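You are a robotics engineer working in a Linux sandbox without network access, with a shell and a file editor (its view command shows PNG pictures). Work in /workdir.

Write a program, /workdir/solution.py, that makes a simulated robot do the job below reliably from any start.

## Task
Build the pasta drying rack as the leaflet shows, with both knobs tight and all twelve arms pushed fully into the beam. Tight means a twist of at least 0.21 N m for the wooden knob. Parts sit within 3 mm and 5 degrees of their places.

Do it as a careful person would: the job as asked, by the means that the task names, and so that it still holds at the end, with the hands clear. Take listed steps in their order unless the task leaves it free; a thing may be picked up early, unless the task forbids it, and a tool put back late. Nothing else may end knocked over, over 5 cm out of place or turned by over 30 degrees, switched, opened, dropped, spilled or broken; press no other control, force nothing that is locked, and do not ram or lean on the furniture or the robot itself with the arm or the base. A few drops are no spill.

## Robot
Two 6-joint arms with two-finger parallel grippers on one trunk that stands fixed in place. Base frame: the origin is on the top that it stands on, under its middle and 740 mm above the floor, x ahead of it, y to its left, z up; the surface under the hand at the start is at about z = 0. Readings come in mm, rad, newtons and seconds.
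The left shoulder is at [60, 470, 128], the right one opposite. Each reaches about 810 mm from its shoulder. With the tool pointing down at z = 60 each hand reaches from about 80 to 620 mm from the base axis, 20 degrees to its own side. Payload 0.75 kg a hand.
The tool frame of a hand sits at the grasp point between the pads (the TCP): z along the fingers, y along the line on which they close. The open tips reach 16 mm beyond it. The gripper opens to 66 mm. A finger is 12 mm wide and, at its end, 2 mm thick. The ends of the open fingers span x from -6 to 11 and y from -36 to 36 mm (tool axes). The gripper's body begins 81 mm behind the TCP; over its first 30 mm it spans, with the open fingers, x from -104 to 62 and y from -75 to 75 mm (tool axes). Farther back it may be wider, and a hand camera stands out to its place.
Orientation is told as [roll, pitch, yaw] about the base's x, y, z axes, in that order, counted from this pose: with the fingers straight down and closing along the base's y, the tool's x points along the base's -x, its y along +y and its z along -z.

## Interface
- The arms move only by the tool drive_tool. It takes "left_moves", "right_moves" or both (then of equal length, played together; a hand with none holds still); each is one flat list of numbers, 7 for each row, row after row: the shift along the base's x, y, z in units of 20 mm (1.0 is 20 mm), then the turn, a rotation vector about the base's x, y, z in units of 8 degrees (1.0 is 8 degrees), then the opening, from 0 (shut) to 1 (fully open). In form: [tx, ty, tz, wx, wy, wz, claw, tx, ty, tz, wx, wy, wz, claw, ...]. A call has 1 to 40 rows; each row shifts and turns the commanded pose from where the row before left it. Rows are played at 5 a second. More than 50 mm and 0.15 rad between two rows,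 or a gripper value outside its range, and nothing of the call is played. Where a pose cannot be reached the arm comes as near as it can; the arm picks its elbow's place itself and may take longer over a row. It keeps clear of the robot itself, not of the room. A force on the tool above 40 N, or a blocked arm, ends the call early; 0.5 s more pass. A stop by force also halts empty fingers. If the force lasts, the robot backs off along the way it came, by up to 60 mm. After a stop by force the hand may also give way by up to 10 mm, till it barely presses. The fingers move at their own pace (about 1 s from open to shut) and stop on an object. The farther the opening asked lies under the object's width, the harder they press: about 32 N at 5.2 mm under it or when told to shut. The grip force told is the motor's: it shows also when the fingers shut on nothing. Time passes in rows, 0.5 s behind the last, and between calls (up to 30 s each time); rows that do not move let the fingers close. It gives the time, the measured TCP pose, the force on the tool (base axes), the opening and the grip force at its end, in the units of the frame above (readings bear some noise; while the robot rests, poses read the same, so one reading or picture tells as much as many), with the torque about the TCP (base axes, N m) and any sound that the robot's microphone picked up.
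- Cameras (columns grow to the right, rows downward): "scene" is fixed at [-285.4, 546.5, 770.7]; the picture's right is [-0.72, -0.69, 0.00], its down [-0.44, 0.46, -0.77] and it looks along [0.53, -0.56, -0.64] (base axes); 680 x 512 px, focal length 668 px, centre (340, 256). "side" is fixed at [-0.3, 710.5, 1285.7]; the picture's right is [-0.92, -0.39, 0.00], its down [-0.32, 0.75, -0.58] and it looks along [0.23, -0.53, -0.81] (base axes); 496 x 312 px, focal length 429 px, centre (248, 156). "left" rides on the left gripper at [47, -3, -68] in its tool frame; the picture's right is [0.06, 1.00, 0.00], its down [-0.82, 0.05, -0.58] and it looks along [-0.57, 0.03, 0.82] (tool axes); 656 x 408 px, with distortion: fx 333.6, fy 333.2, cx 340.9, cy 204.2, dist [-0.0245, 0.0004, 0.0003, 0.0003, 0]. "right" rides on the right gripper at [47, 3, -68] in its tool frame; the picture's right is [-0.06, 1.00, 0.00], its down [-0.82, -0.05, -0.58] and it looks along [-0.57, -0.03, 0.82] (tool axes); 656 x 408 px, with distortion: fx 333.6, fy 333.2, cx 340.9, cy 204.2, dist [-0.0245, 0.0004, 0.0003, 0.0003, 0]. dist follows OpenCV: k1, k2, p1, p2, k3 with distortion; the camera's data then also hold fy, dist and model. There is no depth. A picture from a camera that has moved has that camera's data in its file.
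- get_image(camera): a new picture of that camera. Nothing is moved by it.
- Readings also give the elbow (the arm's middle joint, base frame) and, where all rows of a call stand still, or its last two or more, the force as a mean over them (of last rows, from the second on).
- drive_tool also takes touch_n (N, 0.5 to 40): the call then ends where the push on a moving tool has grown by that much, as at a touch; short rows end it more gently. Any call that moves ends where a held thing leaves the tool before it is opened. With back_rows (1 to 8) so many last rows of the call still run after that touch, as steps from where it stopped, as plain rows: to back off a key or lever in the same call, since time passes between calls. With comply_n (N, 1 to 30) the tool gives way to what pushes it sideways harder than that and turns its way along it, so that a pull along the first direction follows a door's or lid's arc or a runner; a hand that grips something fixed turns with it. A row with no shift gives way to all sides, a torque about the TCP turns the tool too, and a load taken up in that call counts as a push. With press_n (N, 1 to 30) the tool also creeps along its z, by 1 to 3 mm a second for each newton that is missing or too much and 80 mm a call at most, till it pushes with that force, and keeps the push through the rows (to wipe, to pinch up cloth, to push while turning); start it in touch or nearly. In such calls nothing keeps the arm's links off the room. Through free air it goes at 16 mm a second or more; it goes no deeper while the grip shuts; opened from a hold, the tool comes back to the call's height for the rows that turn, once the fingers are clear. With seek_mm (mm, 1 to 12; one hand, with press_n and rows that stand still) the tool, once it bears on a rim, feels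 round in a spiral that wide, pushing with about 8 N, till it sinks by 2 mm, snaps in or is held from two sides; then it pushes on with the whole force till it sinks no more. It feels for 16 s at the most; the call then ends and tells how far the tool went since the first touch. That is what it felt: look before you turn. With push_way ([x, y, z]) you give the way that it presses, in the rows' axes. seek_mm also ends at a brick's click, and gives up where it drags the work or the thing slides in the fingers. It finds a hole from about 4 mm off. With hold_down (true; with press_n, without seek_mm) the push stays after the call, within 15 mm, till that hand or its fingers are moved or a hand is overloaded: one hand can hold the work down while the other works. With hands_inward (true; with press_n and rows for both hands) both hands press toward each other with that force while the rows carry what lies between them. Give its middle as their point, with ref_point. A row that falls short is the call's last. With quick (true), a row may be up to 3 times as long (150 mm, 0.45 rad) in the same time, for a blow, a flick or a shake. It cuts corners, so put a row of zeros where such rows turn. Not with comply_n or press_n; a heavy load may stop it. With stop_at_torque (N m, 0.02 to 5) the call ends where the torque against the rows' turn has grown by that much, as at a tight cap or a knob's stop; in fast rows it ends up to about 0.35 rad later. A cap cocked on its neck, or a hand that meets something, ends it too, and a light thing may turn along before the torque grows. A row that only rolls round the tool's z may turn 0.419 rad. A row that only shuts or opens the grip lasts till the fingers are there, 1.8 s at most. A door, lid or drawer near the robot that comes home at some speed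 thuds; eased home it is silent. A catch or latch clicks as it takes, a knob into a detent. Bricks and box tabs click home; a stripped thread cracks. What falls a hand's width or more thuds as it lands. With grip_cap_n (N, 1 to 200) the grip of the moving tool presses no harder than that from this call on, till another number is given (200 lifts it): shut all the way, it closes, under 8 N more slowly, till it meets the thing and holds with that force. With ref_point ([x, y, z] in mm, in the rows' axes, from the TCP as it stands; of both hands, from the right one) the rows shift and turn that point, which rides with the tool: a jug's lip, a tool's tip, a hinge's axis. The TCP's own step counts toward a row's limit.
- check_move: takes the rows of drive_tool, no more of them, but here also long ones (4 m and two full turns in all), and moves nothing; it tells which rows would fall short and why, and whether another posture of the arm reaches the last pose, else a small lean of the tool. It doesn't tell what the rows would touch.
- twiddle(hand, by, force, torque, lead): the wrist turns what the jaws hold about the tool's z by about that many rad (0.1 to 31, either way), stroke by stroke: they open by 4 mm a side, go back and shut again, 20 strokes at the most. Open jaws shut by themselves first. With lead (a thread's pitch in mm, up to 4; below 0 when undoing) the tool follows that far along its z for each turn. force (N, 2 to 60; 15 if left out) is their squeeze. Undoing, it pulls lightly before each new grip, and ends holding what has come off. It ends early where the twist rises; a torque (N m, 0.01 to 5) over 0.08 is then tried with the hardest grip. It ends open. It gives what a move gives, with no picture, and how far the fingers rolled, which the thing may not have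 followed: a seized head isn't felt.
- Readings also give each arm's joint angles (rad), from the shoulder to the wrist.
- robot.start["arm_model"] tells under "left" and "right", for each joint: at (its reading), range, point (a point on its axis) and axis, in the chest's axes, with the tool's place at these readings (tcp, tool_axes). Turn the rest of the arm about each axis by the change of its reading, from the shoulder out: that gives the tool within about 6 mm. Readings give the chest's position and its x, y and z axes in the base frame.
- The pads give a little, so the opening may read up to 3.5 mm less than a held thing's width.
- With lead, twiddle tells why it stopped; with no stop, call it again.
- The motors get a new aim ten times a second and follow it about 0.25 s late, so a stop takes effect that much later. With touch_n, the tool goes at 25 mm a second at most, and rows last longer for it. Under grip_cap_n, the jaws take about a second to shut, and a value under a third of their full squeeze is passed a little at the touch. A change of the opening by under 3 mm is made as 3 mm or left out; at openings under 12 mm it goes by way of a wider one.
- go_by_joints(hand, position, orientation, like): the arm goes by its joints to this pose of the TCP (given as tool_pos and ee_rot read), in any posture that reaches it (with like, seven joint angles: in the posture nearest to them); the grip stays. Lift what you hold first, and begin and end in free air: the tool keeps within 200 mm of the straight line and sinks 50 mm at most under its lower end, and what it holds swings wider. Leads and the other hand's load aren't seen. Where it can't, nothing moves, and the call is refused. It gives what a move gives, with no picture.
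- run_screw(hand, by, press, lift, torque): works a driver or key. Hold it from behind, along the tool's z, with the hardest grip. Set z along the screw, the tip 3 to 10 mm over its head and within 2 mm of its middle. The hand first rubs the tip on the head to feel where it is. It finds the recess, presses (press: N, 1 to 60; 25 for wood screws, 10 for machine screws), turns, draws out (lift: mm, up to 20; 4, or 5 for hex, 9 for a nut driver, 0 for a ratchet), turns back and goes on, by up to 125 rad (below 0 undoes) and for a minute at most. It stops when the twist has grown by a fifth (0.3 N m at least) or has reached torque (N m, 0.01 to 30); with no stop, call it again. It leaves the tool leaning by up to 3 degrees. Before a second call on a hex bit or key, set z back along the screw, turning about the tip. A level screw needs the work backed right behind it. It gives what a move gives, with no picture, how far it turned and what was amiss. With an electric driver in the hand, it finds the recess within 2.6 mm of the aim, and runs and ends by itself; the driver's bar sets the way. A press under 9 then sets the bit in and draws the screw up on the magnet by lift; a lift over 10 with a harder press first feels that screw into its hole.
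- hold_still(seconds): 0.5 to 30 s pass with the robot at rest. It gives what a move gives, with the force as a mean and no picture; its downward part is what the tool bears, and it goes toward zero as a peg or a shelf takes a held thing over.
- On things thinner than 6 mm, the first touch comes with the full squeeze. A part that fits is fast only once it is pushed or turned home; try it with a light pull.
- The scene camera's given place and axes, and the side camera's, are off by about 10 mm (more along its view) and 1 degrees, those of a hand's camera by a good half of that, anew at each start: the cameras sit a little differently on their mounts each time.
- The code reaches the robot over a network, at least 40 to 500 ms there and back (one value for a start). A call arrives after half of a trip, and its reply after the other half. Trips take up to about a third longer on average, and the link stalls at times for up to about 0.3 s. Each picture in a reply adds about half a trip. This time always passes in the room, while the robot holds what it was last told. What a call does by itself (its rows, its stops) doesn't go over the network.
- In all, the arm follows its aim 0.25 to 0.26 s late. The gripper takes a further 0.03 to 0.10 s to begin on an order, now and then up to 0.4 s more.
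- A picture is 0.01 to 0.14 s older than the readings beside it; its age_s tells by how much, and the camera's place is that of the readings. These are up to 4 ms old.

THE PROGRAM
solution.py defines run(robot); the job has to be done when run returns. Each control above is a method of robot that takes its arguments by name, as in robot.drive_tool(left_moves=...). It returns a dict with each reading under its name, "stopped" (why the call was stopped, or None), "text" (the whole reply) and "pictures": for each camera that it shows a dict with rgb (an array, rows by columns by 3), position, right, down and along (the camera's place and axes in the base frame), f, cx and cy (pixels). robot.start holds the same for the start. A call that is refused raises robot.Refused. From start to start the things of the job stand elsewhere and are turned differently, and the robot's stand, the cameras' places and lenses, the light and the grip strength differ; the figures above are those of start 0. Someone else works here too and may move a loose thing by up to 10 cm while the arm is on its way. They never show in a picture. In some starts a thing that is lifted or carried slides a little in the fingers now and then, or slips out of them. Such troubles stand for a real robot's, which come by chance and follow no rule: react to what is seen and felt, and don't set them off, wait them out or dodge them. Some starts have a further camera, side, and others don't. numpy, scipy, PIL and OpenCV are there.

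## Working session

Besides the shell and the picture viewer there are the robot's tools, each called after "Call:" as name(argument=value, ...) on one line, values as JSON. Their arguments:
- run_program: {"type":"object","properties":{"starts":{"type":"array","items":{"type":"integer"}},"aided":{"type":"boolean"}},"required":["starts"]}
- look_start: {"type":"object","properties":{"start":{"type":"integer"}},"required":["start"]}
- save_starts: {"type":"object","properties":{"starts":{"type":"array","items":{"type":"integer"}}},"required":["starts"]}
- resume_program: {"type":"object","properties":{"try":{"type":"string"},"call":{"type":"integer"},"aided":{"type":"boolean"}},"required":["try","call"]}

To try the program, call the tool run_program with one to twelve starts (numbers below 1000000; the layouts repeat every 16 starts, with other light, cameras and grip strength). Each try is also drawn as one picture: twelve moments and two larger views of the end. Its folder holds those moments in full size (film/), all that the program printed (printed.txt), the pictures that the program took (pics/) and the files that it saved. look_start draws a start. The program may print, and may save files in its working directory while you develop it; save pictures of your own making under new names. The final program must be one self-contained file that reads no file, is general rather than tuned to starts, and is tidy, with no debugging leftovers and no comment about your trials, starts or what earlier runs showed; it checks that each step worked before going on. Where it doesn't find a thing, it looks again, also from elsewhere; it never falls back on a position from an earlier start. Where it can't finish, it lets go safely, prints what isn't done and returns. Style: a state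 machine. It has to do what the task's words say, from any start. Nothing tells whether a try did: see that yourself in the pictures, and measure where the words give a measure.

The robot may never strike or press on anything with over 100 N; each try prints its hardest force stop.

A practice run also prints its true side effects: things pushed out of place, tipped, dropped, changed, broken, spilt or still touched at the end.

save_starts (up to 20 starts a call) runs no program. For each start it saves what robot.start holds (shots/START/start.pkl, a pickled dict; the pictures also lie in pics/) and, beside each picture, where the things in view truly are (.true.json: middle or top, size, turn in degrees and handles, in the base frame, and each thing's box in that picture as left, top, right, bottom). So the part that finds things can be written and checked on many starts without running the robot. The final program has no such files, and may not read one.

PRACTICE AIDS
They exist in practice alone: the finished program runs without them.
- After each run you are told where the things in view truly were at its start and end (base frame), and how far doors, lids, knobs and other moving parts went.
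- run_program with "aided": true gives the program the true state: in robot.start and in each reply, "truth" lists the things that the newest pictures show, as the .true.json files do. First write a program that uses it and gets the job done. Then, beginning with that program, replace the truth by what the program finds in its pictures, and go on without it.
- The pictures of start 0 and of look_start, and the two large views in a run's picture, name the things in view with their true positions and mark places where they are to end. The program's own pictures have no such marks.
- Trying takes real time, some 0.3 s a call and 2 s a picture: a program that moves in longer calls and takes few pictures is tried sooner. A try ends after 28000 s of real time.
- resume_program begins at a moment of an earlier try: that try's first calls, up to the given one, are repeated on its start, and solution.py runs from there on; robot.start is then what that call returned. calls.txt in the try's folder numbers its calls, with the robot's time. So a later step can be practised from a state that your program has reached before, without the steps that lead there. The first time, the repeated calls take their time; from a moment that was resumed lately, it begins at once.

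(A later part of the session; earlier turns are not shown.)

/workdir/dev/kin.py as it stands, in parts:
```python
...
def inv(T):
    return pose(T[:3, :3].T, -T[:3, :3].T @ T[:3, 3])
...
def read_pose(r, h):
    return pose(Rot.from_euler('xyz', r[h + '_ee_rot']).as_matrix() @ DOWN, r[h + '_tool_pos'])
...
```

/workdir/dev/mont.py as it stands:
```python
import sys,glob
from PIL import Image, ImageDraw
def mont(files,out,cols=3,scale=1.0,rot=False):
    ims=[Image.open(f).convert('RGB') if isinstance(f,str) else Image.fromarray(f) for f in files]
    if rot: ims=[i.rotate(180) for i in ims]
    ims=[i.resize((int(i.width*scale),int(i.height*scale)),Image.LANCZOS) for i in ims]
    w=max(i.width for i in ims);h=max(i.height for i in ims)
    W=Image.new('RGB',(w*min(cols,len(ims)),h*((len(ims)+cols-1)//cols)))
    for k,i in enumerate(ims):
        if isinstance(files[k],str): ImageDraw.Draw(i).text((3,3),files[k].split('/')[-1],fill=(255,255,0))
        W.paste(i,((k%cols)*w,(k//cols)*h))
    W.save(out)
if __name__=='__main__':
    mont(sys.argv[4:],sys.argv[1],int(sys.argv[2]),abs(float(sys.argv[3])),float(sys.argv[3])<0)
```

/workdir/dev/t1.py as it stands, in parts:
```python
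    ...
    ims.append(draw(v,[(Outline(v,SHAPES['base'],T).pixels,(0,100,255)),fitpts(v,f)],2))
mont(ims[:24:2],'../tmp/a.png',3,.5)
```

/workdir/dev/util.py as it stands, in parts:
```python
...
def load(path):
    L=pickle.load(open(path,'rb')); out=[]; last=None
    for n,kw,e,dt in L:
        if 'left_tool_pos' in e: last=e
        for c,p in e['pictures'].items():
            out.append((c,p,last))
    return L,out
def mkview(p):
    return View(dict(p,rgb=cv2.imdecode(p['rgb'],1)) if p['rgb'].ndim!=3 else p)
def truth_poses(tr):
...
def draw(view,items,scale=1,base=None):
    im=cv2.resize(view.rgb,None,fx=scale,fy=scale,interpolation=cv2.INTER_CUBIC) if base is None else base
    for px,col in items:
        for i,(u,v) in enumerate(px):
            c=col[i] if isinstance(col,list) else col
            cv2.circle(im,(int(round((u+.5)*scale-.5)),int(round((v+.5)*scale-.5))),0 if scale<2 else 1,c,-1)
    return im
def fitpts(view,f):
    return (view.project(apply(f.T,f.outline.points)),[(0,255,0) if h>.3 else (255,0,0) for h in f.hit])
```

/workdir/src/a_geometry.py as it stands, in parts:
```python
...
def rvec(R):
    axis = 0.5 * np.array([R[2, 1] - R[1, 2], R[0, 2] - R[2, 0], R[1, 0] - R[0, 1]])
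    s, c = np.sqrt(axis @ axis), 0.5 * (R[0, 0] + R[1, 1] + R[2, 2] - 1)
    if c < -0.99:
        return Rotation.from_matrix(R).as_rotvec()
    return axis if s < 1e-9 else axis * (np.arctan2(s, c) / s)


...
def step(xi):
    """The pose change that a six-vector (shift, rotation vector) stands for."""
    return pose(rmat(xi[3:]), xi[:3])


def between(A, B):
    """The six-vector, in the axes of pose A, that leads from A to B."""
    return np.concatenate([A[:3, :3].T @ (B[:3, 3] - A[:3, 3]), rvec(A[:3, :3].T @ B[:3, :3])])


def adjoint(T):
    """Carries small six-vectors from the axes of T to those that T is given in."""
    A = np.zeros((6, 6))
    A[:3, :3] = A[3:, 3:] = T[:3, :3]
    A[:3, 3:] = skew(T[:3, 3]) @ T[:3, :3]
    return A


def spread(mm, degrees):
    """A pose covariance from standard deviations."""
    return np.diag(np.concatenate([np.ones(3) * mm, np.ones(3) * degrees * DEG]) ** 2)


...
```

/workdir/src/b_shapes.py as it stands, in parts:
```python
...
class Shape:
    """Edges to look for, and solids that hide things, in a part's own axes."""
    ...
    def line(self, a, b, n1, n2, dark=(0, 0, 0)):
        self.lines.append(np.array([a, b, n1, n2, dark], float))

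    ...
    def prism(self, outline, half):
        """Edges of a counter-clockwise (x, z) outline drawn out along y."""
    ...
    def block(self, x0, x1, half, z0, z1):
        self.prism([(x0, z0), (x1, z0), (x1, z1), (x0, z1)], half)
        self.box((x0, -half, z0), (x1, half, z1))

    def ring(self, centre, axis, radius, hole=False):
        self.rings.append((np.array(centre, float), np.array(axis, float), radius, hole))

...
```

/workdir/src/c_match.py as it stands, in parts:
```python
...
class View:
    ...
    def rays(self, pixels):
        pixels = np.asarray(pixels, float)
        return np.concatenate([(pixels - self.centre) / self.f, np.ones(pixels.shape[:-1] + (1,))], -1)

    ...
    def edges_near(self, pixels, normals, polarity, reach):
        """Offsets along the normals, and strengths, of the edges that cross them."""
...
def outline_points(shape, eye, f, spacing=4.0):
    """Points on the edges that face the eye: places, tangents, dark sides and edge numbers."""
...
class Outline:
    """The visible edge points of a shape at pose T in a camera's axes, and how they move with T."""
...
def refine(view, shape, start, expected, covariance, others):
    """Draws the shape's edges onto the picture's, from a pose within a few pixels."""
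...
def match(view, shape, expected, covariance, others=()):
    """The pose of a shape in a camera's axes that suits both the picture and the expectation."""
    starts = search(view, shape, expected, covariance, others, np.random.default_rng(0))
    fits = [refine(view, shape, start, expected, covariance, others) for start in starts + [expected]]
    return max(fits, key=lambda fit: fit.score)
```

View /workdir/tmp/a.png

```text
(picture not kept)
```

```bash
cd /workdir/dev; cat > t2.py <<'EOF'
from util import *
def base(g):
    s = Shape()
    a, b, m, d, H,W,Z = g['a'],g['b'],g['m'],g['d'],135,g['W'],g['Z']
    s.prism([(-H, Z), (H, Z), (H, 15), (b, 15), (b, d), (a, d), (a, 15),(-a, 15), (-a, d), (-b, d), (-b, 15), (-H, 15)], W)
    for x0, x1, top in ((-135, 135, 0), (-a, a, 15), (b, 135, 15), (-135, -b, 15)): s.box((x0, -35, -15), (x1, 35, top))
    for x in (-g['px'], g['px']):
        for out in (EX, EY, -EX, -EY):
            middle, along = np.array([x, 0, 15]) + m * out, np.cross(EZ, out)
            s.line(middle - m * along, middle + m * along, EZ, EZ, -out)
    return s
def foot(g):
    s = Shape(); n,d,W,Z=g['n'],g['d'],g['W'],g['Z']
    s.prism([(-80, Z), (-n, Z), (-n, d), (n, d), (n, Z), (80, Z), (80, 15), (-80, 15)], W)
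    for x0, x1, bottom in ((-80, 80, d), (-80, -n, Z), (n, 80, Z)): s.box((x0, -W, bottom), (x1, W, 15))
    return s
def post(g):
    s = Shape(); h=g['h'];W=g['W'];t=g['t']
    s.block(-h, h, W, -W, W); s.block(-h - g['tl'], -h, t, -t, t)
    s.rod((h, 0, 0), (262-h-g['tl'], 0, 0), g['r'], 0.4)
    return s
def beam(g):
    s = Shape();W,Z=g['W'],g['Z']
    s.block(-135, 135, W, -Z, Z)
    for side in (-1, 1):
        for x in (-g['px'], g['px']): s.ring((x, 0, g['hz'] * side), side * EZ, g['r1'], hole=True)
        for x in (g['x1'],g['x2'],g['x3']):
            for k in(-1,1): s.ring((k*x, g['hy'] * side, g['z']), side * EY, g['r2'], hole=True)
    return s
G={'base':(base,dict(a=90.7,b=121.3,m=10.3,d=0,W=35,Z=-15,px=45)),'foot':(foot,dict(n=35.3,d=0,W=15,Z=-15)),'post':(post,dict(h=100,W=15,t=10,tl=20,r=4)),'beam':(beam,dict(W=20,Z=13,px=45,r1=4.5,x1=22.5,x2=67.5,x3=112.5,z=0,r2=5.2,hz=13,hy=20))}
V=[]
for st in (12,6):
  L,P=load(f'../runs/003_start{st}/log.pkl')
  W=truth_poses(L[0][2]['truth'])
  for c,p,r in P[4:]:
    if c=='scene': continue
    v=mkview(p)
    s=cv2.GaussianBlur(v.smooth,(0,0),1.5)
    v.hidden=cv2.dilate(cv2.morphologyEx(((s[...,0]<30)|((s[...,0]<90)&(s[...,0]-s[...,1]<10))).astype(np.uint8),cv2.MORPH_OPEN,np.ones((19,19))),np.ones((9,9)))>0
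    for k,Tw in W[:6]:
        T=inv(v.given)@Tw
        A=adjoint(inv(T)); cov=A@spread(8,2.5)@A.T
        f=match(v,SHAPES[k],T,cov)
        if f.count>110 and f.support>.6: V.append([k,v,f.T,T,cov])
    v.maps={}
ims=[]
for k,(fn,g) in G.items():
  for it in range(3):
    H=np.eye(len(g))*1e-2;b=np.zeros(len(g));sup=[];rs=[]
    for e in V:
        if e[0]!=k: continue
        _,v,T0,T,cov=e; sh=fn(g)
        f=refine(v,sh,T0,T,cov,()); e[2]=f.T; sup.append(f.support);o=f.outline
        rs.append(np.sqrt((f.trust*f.residual**2).sum()/f.trust.sum()))
        o=Outline(v,sh,f.T); pl,stg=v.edges_near(o.pixels,o.normals,o.polarity,3)
        vt=stg**2*np.exp(-.5*(pl/1.2)**2);tot=vt.sum(1);aim=(vt*pl).sum(1)/(tot+1e-9);tr=tot/(tot+.1)
        w=tr/(.2+.05*np.bincount(o.edge,tr)[o.edge])
        eye=inv(f.T)[:3,3];P0=outline_points(sh,eye,v.f)[0]
        idx=np.argmin(((o.points[:,None]-P0[None])**2).sum(2),1)
        try: D=np.array([((outline_points(fn(dict(g,**{n:g[n]+1e-5})),eye,v.f)[0]-P0)[idx]/1e-5*o.jacobian[:,:3]).sum(1) for n in g]).T
        except ValueError: continue
        J=o.jacobian*np.sqrt(w)[:,None];D*=np.sqrt(w)[:,None];y=aim*np.sqrt(w)
        K=np.linalg.inv(J.T@J+np.linalg.inv(cov)); Dp=D-J@K@J.T@D
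        H+=D.T@Dp;b+=Dp.T@y
        if it==2 and k!='base' and f.count>200: ims.append((k,draw(v,[fitpts(v,f)],2)))
    d=np.linalg.solve(H,b)
    for n,x in zip(g,d): g[n]+=x
  print(k,len(sup),np.mean(sup).round(2),np.mean(rs).round(2),{n:(round(float(g[n]),2),round(float(s),2)) for n,s in zip(g,np.sqrt(np.diag(np.linalg.inv(H))))})
mont([i for k in('beam','post','foot') for i in [i for kk,i in ims if kk==k][-2:]],'../tmp/a.png',2,.75)
EOF
python3 t2.py
```

```text
base 73 0.97 0.38 {'a': (90.28, 0.02), 'b': (121.05, 0.02), 'm': (10.12, 0.01), 'd': (0.34, 0.03), 'W': (34.92, 0.01), 'Z': (-14.38, 0.05), 'px': (46.33, 0.02)}
foot 42 0.96 0.38 {'n': (35.48, 0.05), 'd': (-0.57, 0.07), 'W': (14.58, 0.02), 'Z': (-14.05, 0.07)}
post 81 0.97 0.35 {'h': (99.65, 0.04), 'W': (14.72, 0.02), 't': (9.83, 0.02), 'tl': (22.06, 0.04), 'r': (3.56, 0.02)}
beam 37 0.97 0.3 {'W': (19.48, 0.04), 'Z': (12.56, 0.04), 'px': (46.19, 0.05), 'r1': (4.36, 0.03), 'x1': (23.05, 0.05), 'x2': (69.16, 0.06), 'x3': (114.89, 0.07), 'z': (0.42, 0.08), 'r2': (4.89, 0.02), 'hz': (13.02, 0.06), 'hy': (20.49, 0.06)}
```

View /workdir/tmp/a.png

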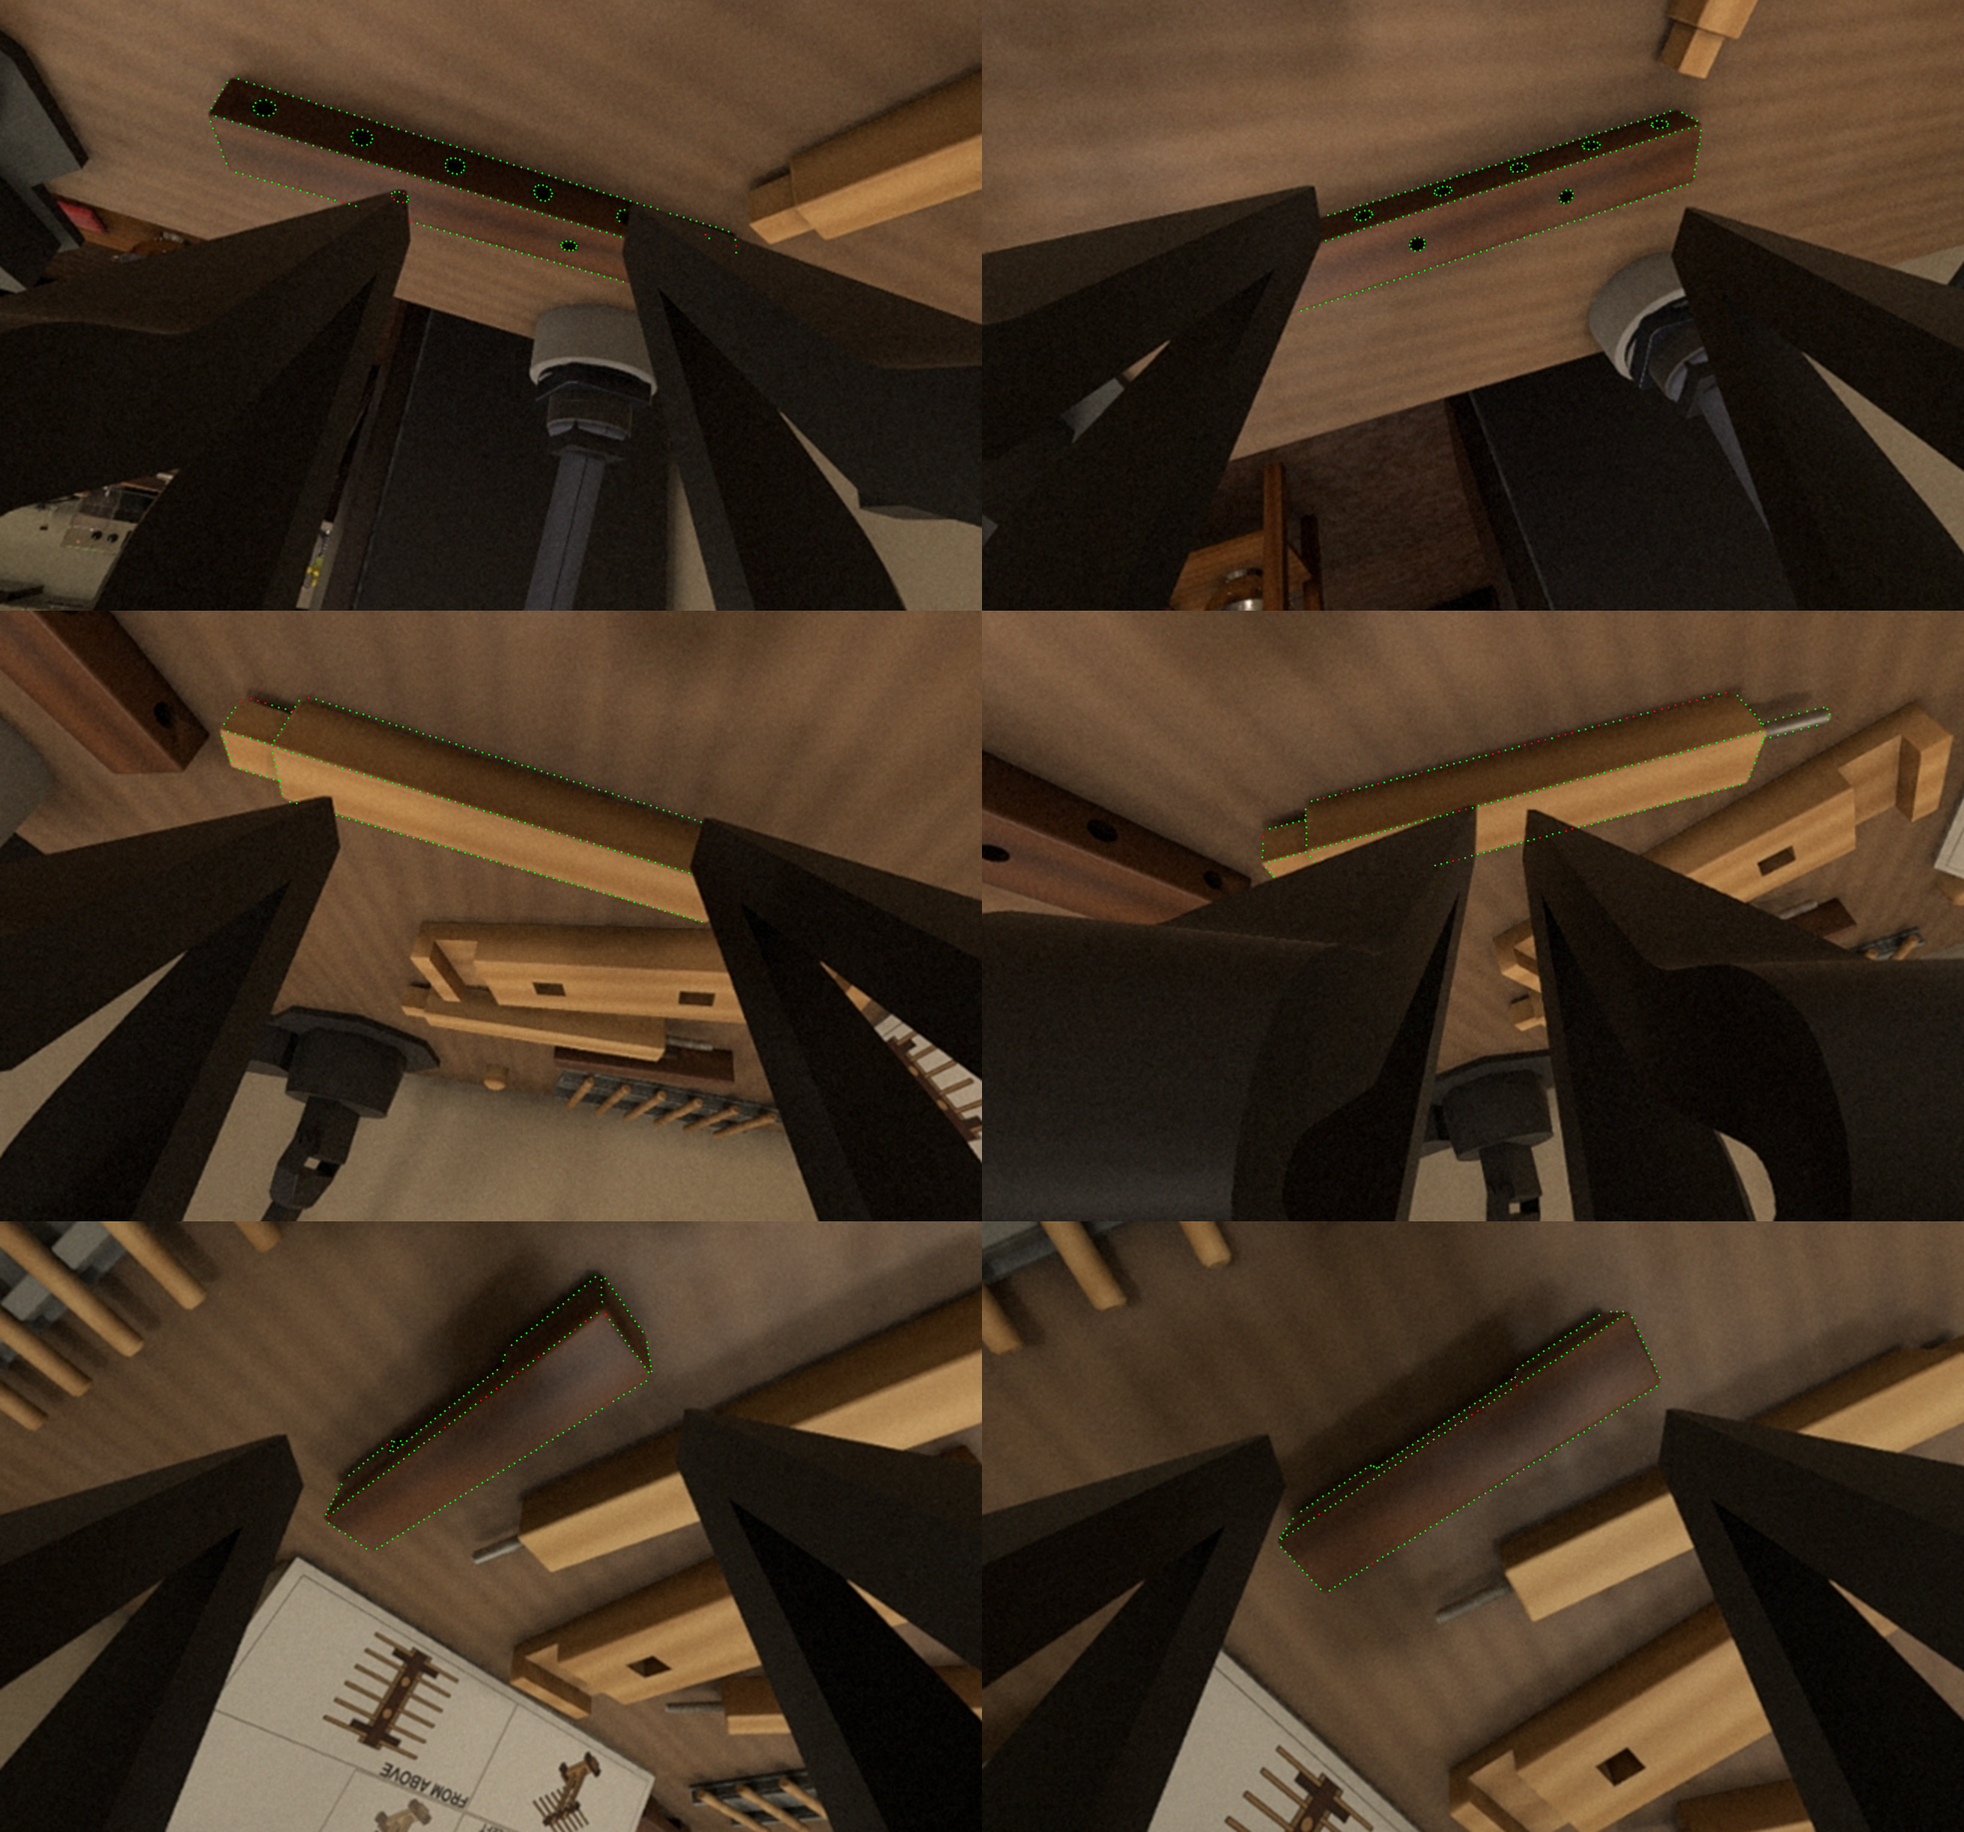

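```bash
cd /workdir/dev; sed -i "s/g\['d'\],135,g\['W'\],g\['Z'\]/g['d'],g['H'],g['W'],g['Z']/; s/for x in (-g\['px'\], g\['px'\])/for x in (-46,46)/; s/dict(a=90.7,b=121.3,m=10.3,d=0,W=35,Z=-15,px=45)/dict(a=89.7,b=120.3,m=10.1,d=0,W=35,Z=-15,H=134.5)/; s/s.block(-135, 135, W, -Z, Z)/s.block(-g['H'], g['H'], W, g['Z0'], Z)/; s/for x in (g\['x1'\],g\['x2'\],g\['x3'\])/for x in (23,69,115)/; s/dict(W=20,Z=13,px=45,r1=4.5,x1=22.5,x2=67.5,x3=112.5,z=0,r2=5.2,hz=13,hy=20)/dict(W=19.6,Z=12.6,Z0=-12.6,H=134.7,r1=4.4,r2=5,hz=13,hy=20)/; s/side, g\['z'\])/side, 0)/;s/tl=20/tl=22/" t2.py; python3 t2.py
cat > t3.py <<'EOF'
from util import *
L,P=load('../runs/002_start0/log.pkl')
c,p,r=P[-2]; v=mkview(p); M=inv(kin.read_pose(r,'right'))@v.given
ray=lambda u,w:M[:3,:3]@v.rays([655-u,407-w]); o=M[:3,3]
for u,w,g in((300,225,10),(254,0,10),(295,257,10),(198,232,66),(105,0,66),(195,263,66)):
    d=ray(u,w);print(o+d*(g/2-o[1])/d[1])
n1=np.cross(ray(0,186),ray(195,263));o1=o-[0,33,0];o2=o-[0,5,0]
for u,w in((127,160),(295,257)):
    d=ray(u,w);print('outer',o2+d*(n1@(o1-o2))/(n1@d))
print([o+ray(u,w)*35 for u,w in((127,160),(0,160),(520,137))])
def fing(g,gap):
    s=Shape()
    for k in(-1,1):
        f=lambda x,y,z:np.array([x,k*(gap/2+y),z])
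        for a,b,d in ((f(g['x0'],g['y0'],15),f(g['x1'],g['y1'],-28),(0,-k,-1)),(f(-5,g['yt'],g['zt']),f(5,g['yt'],g['zt']),(0,0,-1)),(f(g['x2'],g['y2'],15),f(g['x3'],g['y3'],-35),(0,k,0))):
            s.line(a,b,EX,EX,d)
    return s
g=dict(x0=6,y0=2,x1=19,y1=24,yt=0,zt=16,x2=-6,y2=0,x3=-20,y3=0)
S=[]
for st in (12,6,1,3):
  L,P=load(f'../runs/003_start{st}/log.pkl')
  for h in('left','right'):
    vs=[(mkview(p),r[h+'_finger_gap']) for c,p,r in P if c==h][:22]
    M=np.mean([inv(kin.read_pose(r,h))@mkview(p).given for c,p,r in P if c==h][:10],0);M[:3,:3]=Rotation.from_matrix(M[:3,:3]).as_matrix()
    print(h,M[:3,3],np.round(rvec(M[:3,:3]),4).tolist())
    fs=[match(v,fing(g,gap),inv(M),spread(4,.3)) for v,gap in vs[:3]]
    S.append([vs,inv(M),max(fs,key=lambda f:f.support).T])
print(np.array([x[1] for x in vs]))
n=len(g)
for it in range(14):
    N=n+6*len(S);H=np.zeros((N,N));b=np.zeros(N);H[:n,:n]+=np.eye(n)*.05;res=[]
    wd=max(1,8*.7**it)
    for i,(vs,T0,T) in enumerate(S):
        sl=slice(n+6*i,n+6*i+6);A=adjoint(inv(T0));pull=np.linalg.inv(A@spread(3,.5)@A.T)
        H[sl,sl]+=pull;b[sl]+=pull@between(T,T0)
        for v,gap in vs:
            sh=fing(g,gap);o=Outline(v,sh,T); pl,stg=v.edges_near(o.pixels,o.normals,o.polarity,int(wd*2+2))
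            vt=stg**4*np.exp(-.5*(pl/wd)**2);tot=vt.sum(1);aim=(vt*pl).sum(1)/(tot+1e-9);tr=tot/(tot+.1)
            w=tr/(.2+.05*np.bincount(o.edge,tr)[o.edge])
            eye=inv(T)[:3,3];P0=outline_points(sh,eye,v.f)[0]
            idx=np.argmin(((o.points[:,None]-P0[None])**2).sum(2),1)
            try: D=np.array([((outline_points(fing(dict(g,**{m:g[m]+1e-5}),gap),eye,v.f)[0]-P0)[idx]/1e-5*o.jacobian[:,:3]).sum(1) for m in g]).T
            except ValueError: continue
            J=np.zeros((o.count,N));J[:,:n]=D;J[:,sl]=o.jacobian
            H+=J.T@(w[:,None]*J);b+=J.T@(w*aim)
            res+=[(round(gap/10),e%3,np.average(aim[o.edge==e],weights=tr[o.edge==e]+1e-9),tr[o.edge==e].mean(),np.sqrt(np.average(aim[o.edge==e]**2,weights=tr[o.edge==e]+1e-9))) for e in set(o.edge)]
    d=np.linalg.solve(H,b)
    for m,x in zip(g,d): g[m]+=x
    for i,s in enumerate(S): s[2]=s[2]@step(d[n+6*i:n+6*i+6])
print({m:round(float(x),2) for m,x in g.items()})
for s in S: x=between(inv(s[1]),inv(s[2]));print(x[:3],x[3:]/DEG)
res=np.array(res)
for gp in sorted(set(res[:,0])): print(gp,[res[(res[:,0]==gp)&(res[:,1]==e),2:].mean(0) for e in range(3)])
vs,_,T=S[0]
mont([draw(v,[(Outline(v,fing(g,gap),T).pixels,(0,255,0))],2) for v,gap in (vs[1],vs[3],vs[5],vs[7])],'../tmp/a.png',2,.7)
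EOF
python3 t3.py
```

```text
base 73 0.97 0.38 {'a': (89.61, 0.03), 'b': (120.17, 0.04), 'm': (10.05, 0.01), 'd': (0.45, 0.03), 'W': (34.66, 0.02), 'Z': (-14.17, 0.05), 'H': (134.02, 0.05)}
foot 42 0.96 0.38 {'n': (35.48, 0.05), 'd': (-0.57, 0.07), 'W': (14.58, 0.02), 'Z': (-14.05, 0.07)}
post 81 0.97 0.34 {'h': (99.81, 0.04), 'W': (14.7, 0.02), 't': (9.86, 0.02), 'tl': (22.37, 0.04), 'r': (3.57, 0.02)}
beam 37 0.97 0.29 {'W': (19.41, 0.03), 'Z': (12.13, 0.07), 'Z0': (-12.94, 0.11), 'H': (134.73, 0.08), 'r1': (4.36, 0.03), 'r2': (4.9, 0.02), 'hz': (12.63, 0.08), 'hy': (20.41, 0.06)}
[-26.33   5.    51.71]
[ 33.39   5.   -62.96]
[ 25.59   5.   -24.46]
[-1.45 33.   11.84]
[-11.04  33.   -44.3 ]
[ 7.29 33.   13.27]
outer [  7.46  27.49 -27.38]
outer [ 5.7   1.35 16.25]
[array([ 22.36,  21.67, -42.94]), array([ 21.54,  34.96, -42.92]), array([ 22.94, -19.61, -44.37])]
left [ 46.62  -2.93 -67.94] [-0.4904, -0.4614, 1.4602]
right [ 47.14   2.84 -68.94] [-0.4692, -0.4978, 1.5746]
left [ 47.06  -2.66 -68.06] [-0.49, -0.4625, 1.4603]
right [ 47.18   2.79 -68.78] [-0.4687, -0.4977, 1.5751]
left [ 46.64  -2.84 -67.5 ] [-0.4894, -0.4616, 1.4597]
right [ 46.88   2.96 -69.14] [-0.4681, -0.498, 1.5744]
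left [ 46.99  -2.53 -67.94] [-0.4905, -0.4611, 1.4596]
right [ 46.89   2.88 -69.1 ] [-0.4684, -0.4991, 1.5755]
[66.  66.  66.  40.  66.  30.  66.   9.3 65.5 65.5 39.5 65.5 29.5 65.5 10.3 65.9 65.9 39.9 65.9 29.9 65.9 10.3]
{'x0': 7.53, 'y0': 11.72, 'x1': 17.71, 'y1': 28.22, 'yt': -0.12, 'zt': 18.15, 'x2': -6.54, 'y2': 1.62, 'x3': -15.78, 'y3': 0.51}
[-9.12 -2.86  0.93] [-0.79  2.3  -0.67]
[-8.1 -4.4  0.4] [0.28 2.88 0.34]
[10.14  2.26 -2.86] [-0.59 -4.48  0.32]
[15.23  2.32 -2.73] [-0.46 -2.36  1.45]
[ 4.33 -9.1   6.48] [-0.58 -4.    0.58]
[-13.63   6.79 -12.92] [-0.69  3.29 -1.48]
[ 3.03 13.21  8.65] [ 7.88  1.62 -0.73]
[-2.34 -7.2   4.21] [-0.69 -0.37  0.3 ]
1.0 [array([0.  , 0.33, 1.16]), array([-0.14,  0.32,  1.14]), array([0.09, 0.23, 1.15])]
3.0 [array([-0.07,  0.38,  1.09]), array([-0.  ,  0.31,  1.19]), array([0.08, 0.25, 1.18])]
4.0 [array([0.01, 0.45, 0.97]), array([0.26, 0.23, 1.3 ]), array([-0.14,  0.26,  1.16])]
6.0 [array([-0.07,  0.46,  1.81]), array([-0.37,  0.13,  0.69]), array([-0.06,  0.06,  0.88])]
7.0 [array([0.03, 0.67, 0.76]), array([0.06, 0.42, 0.93]), array([0.09, 0.47, 0.9 ])]
```

View /workdir/tmp/a.png

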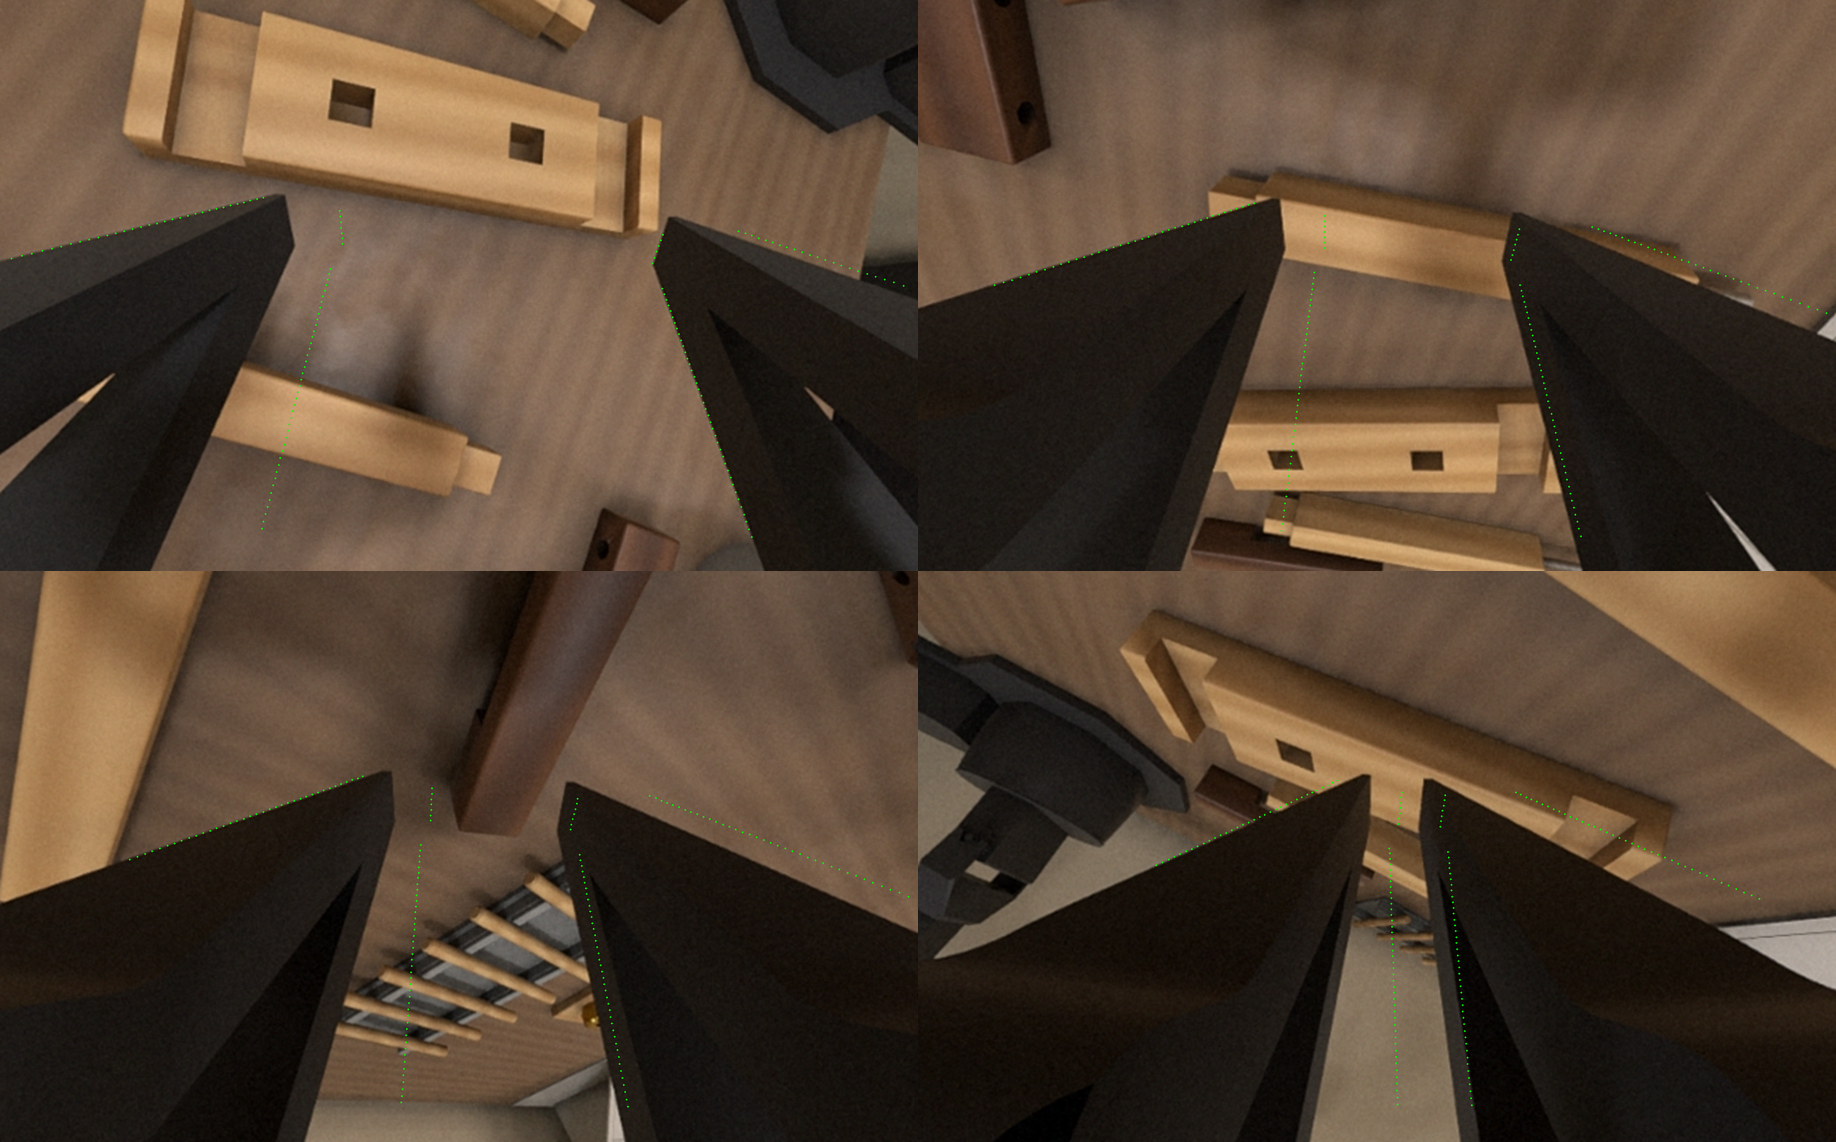

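```bash
cd /workdir/dev; sed -i "s/^g=dict(x0=6.*/g=dict(x0=6,y0=2,x1=8,y1=28,yt=0,zt=16,x2=-5.5,y2=0,x3=-14,y3=0)/; s/    print(h,M/    0 and print(h,M/; s/spread(4,.3)) for v,gap in vs\[:3\]/spread(3,.2)) for v,gap in vs[:8]/" t3.py; python3 t3.py | tail -15
```

```text
[66.  66.  66.  40.  66.  30.  66.   9.3 65.5 65.5 39.5 65.5 29.5 65.5 10.3 65.9 65.9 39.9 65.9 29.9 65.9 10.3]
{'x0': 11.65, 'y0': 1.29, 'x1': 19.22, 'y1': 20.42, 'yt': 0.21, 'zt': 14.79, 'x2': 2.11, 'y2': -0.15, 'x3': -17.35, 'y3': 5.02}
[ 0.18 -3.07  7.37] [ 1.31  0.12 -0.04]
[ -2.02   0.45 -10.04] [ 1.59 -0.54  0.08]
[-1.11  2.65 -0.22] [ 1.18 -0.08  0.02]
[3.84 1.21 6.42] [1.74 0.02 0.25]
[-3.66 -5.49  0.13] [0.74 0.01 0.05]
[1.09 2.44 2.43] [ 1.04 -0.41 -0.06]
[5.23 2.5  1.46] [ 0.75  0.26 -0.27]
[-3.57 -0.61 -7.31] [1.58 0.14 0.24]
1.0 [array([0.02, 0.87, 0.36]), array([0.13, 0.65, 1.21]), array([-0.01,  0.82,  0.28])]
3.0 [array([0.02, 0.81, 0.33]), array([-0.01,  0.56,  1.03]), array([0.  , 0.82, 0.26])]
4.0 [array([0.  , 0.85, 0.25]), array([-0.03,  0.52,  0.96]), array([0.01, 0.86, 0.26])]
6.0 [array([0.53, 0.18, 1.5 ]), array([0.14, 0.2 , 1.16]), array([-0.01,  0.07,  1.27])]
7.0 [array([0.  , 0.83, 0.23]), array([-0.01,  0.45,  0.7 ]), array([-0.01,  0.86,  0.21])]
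```

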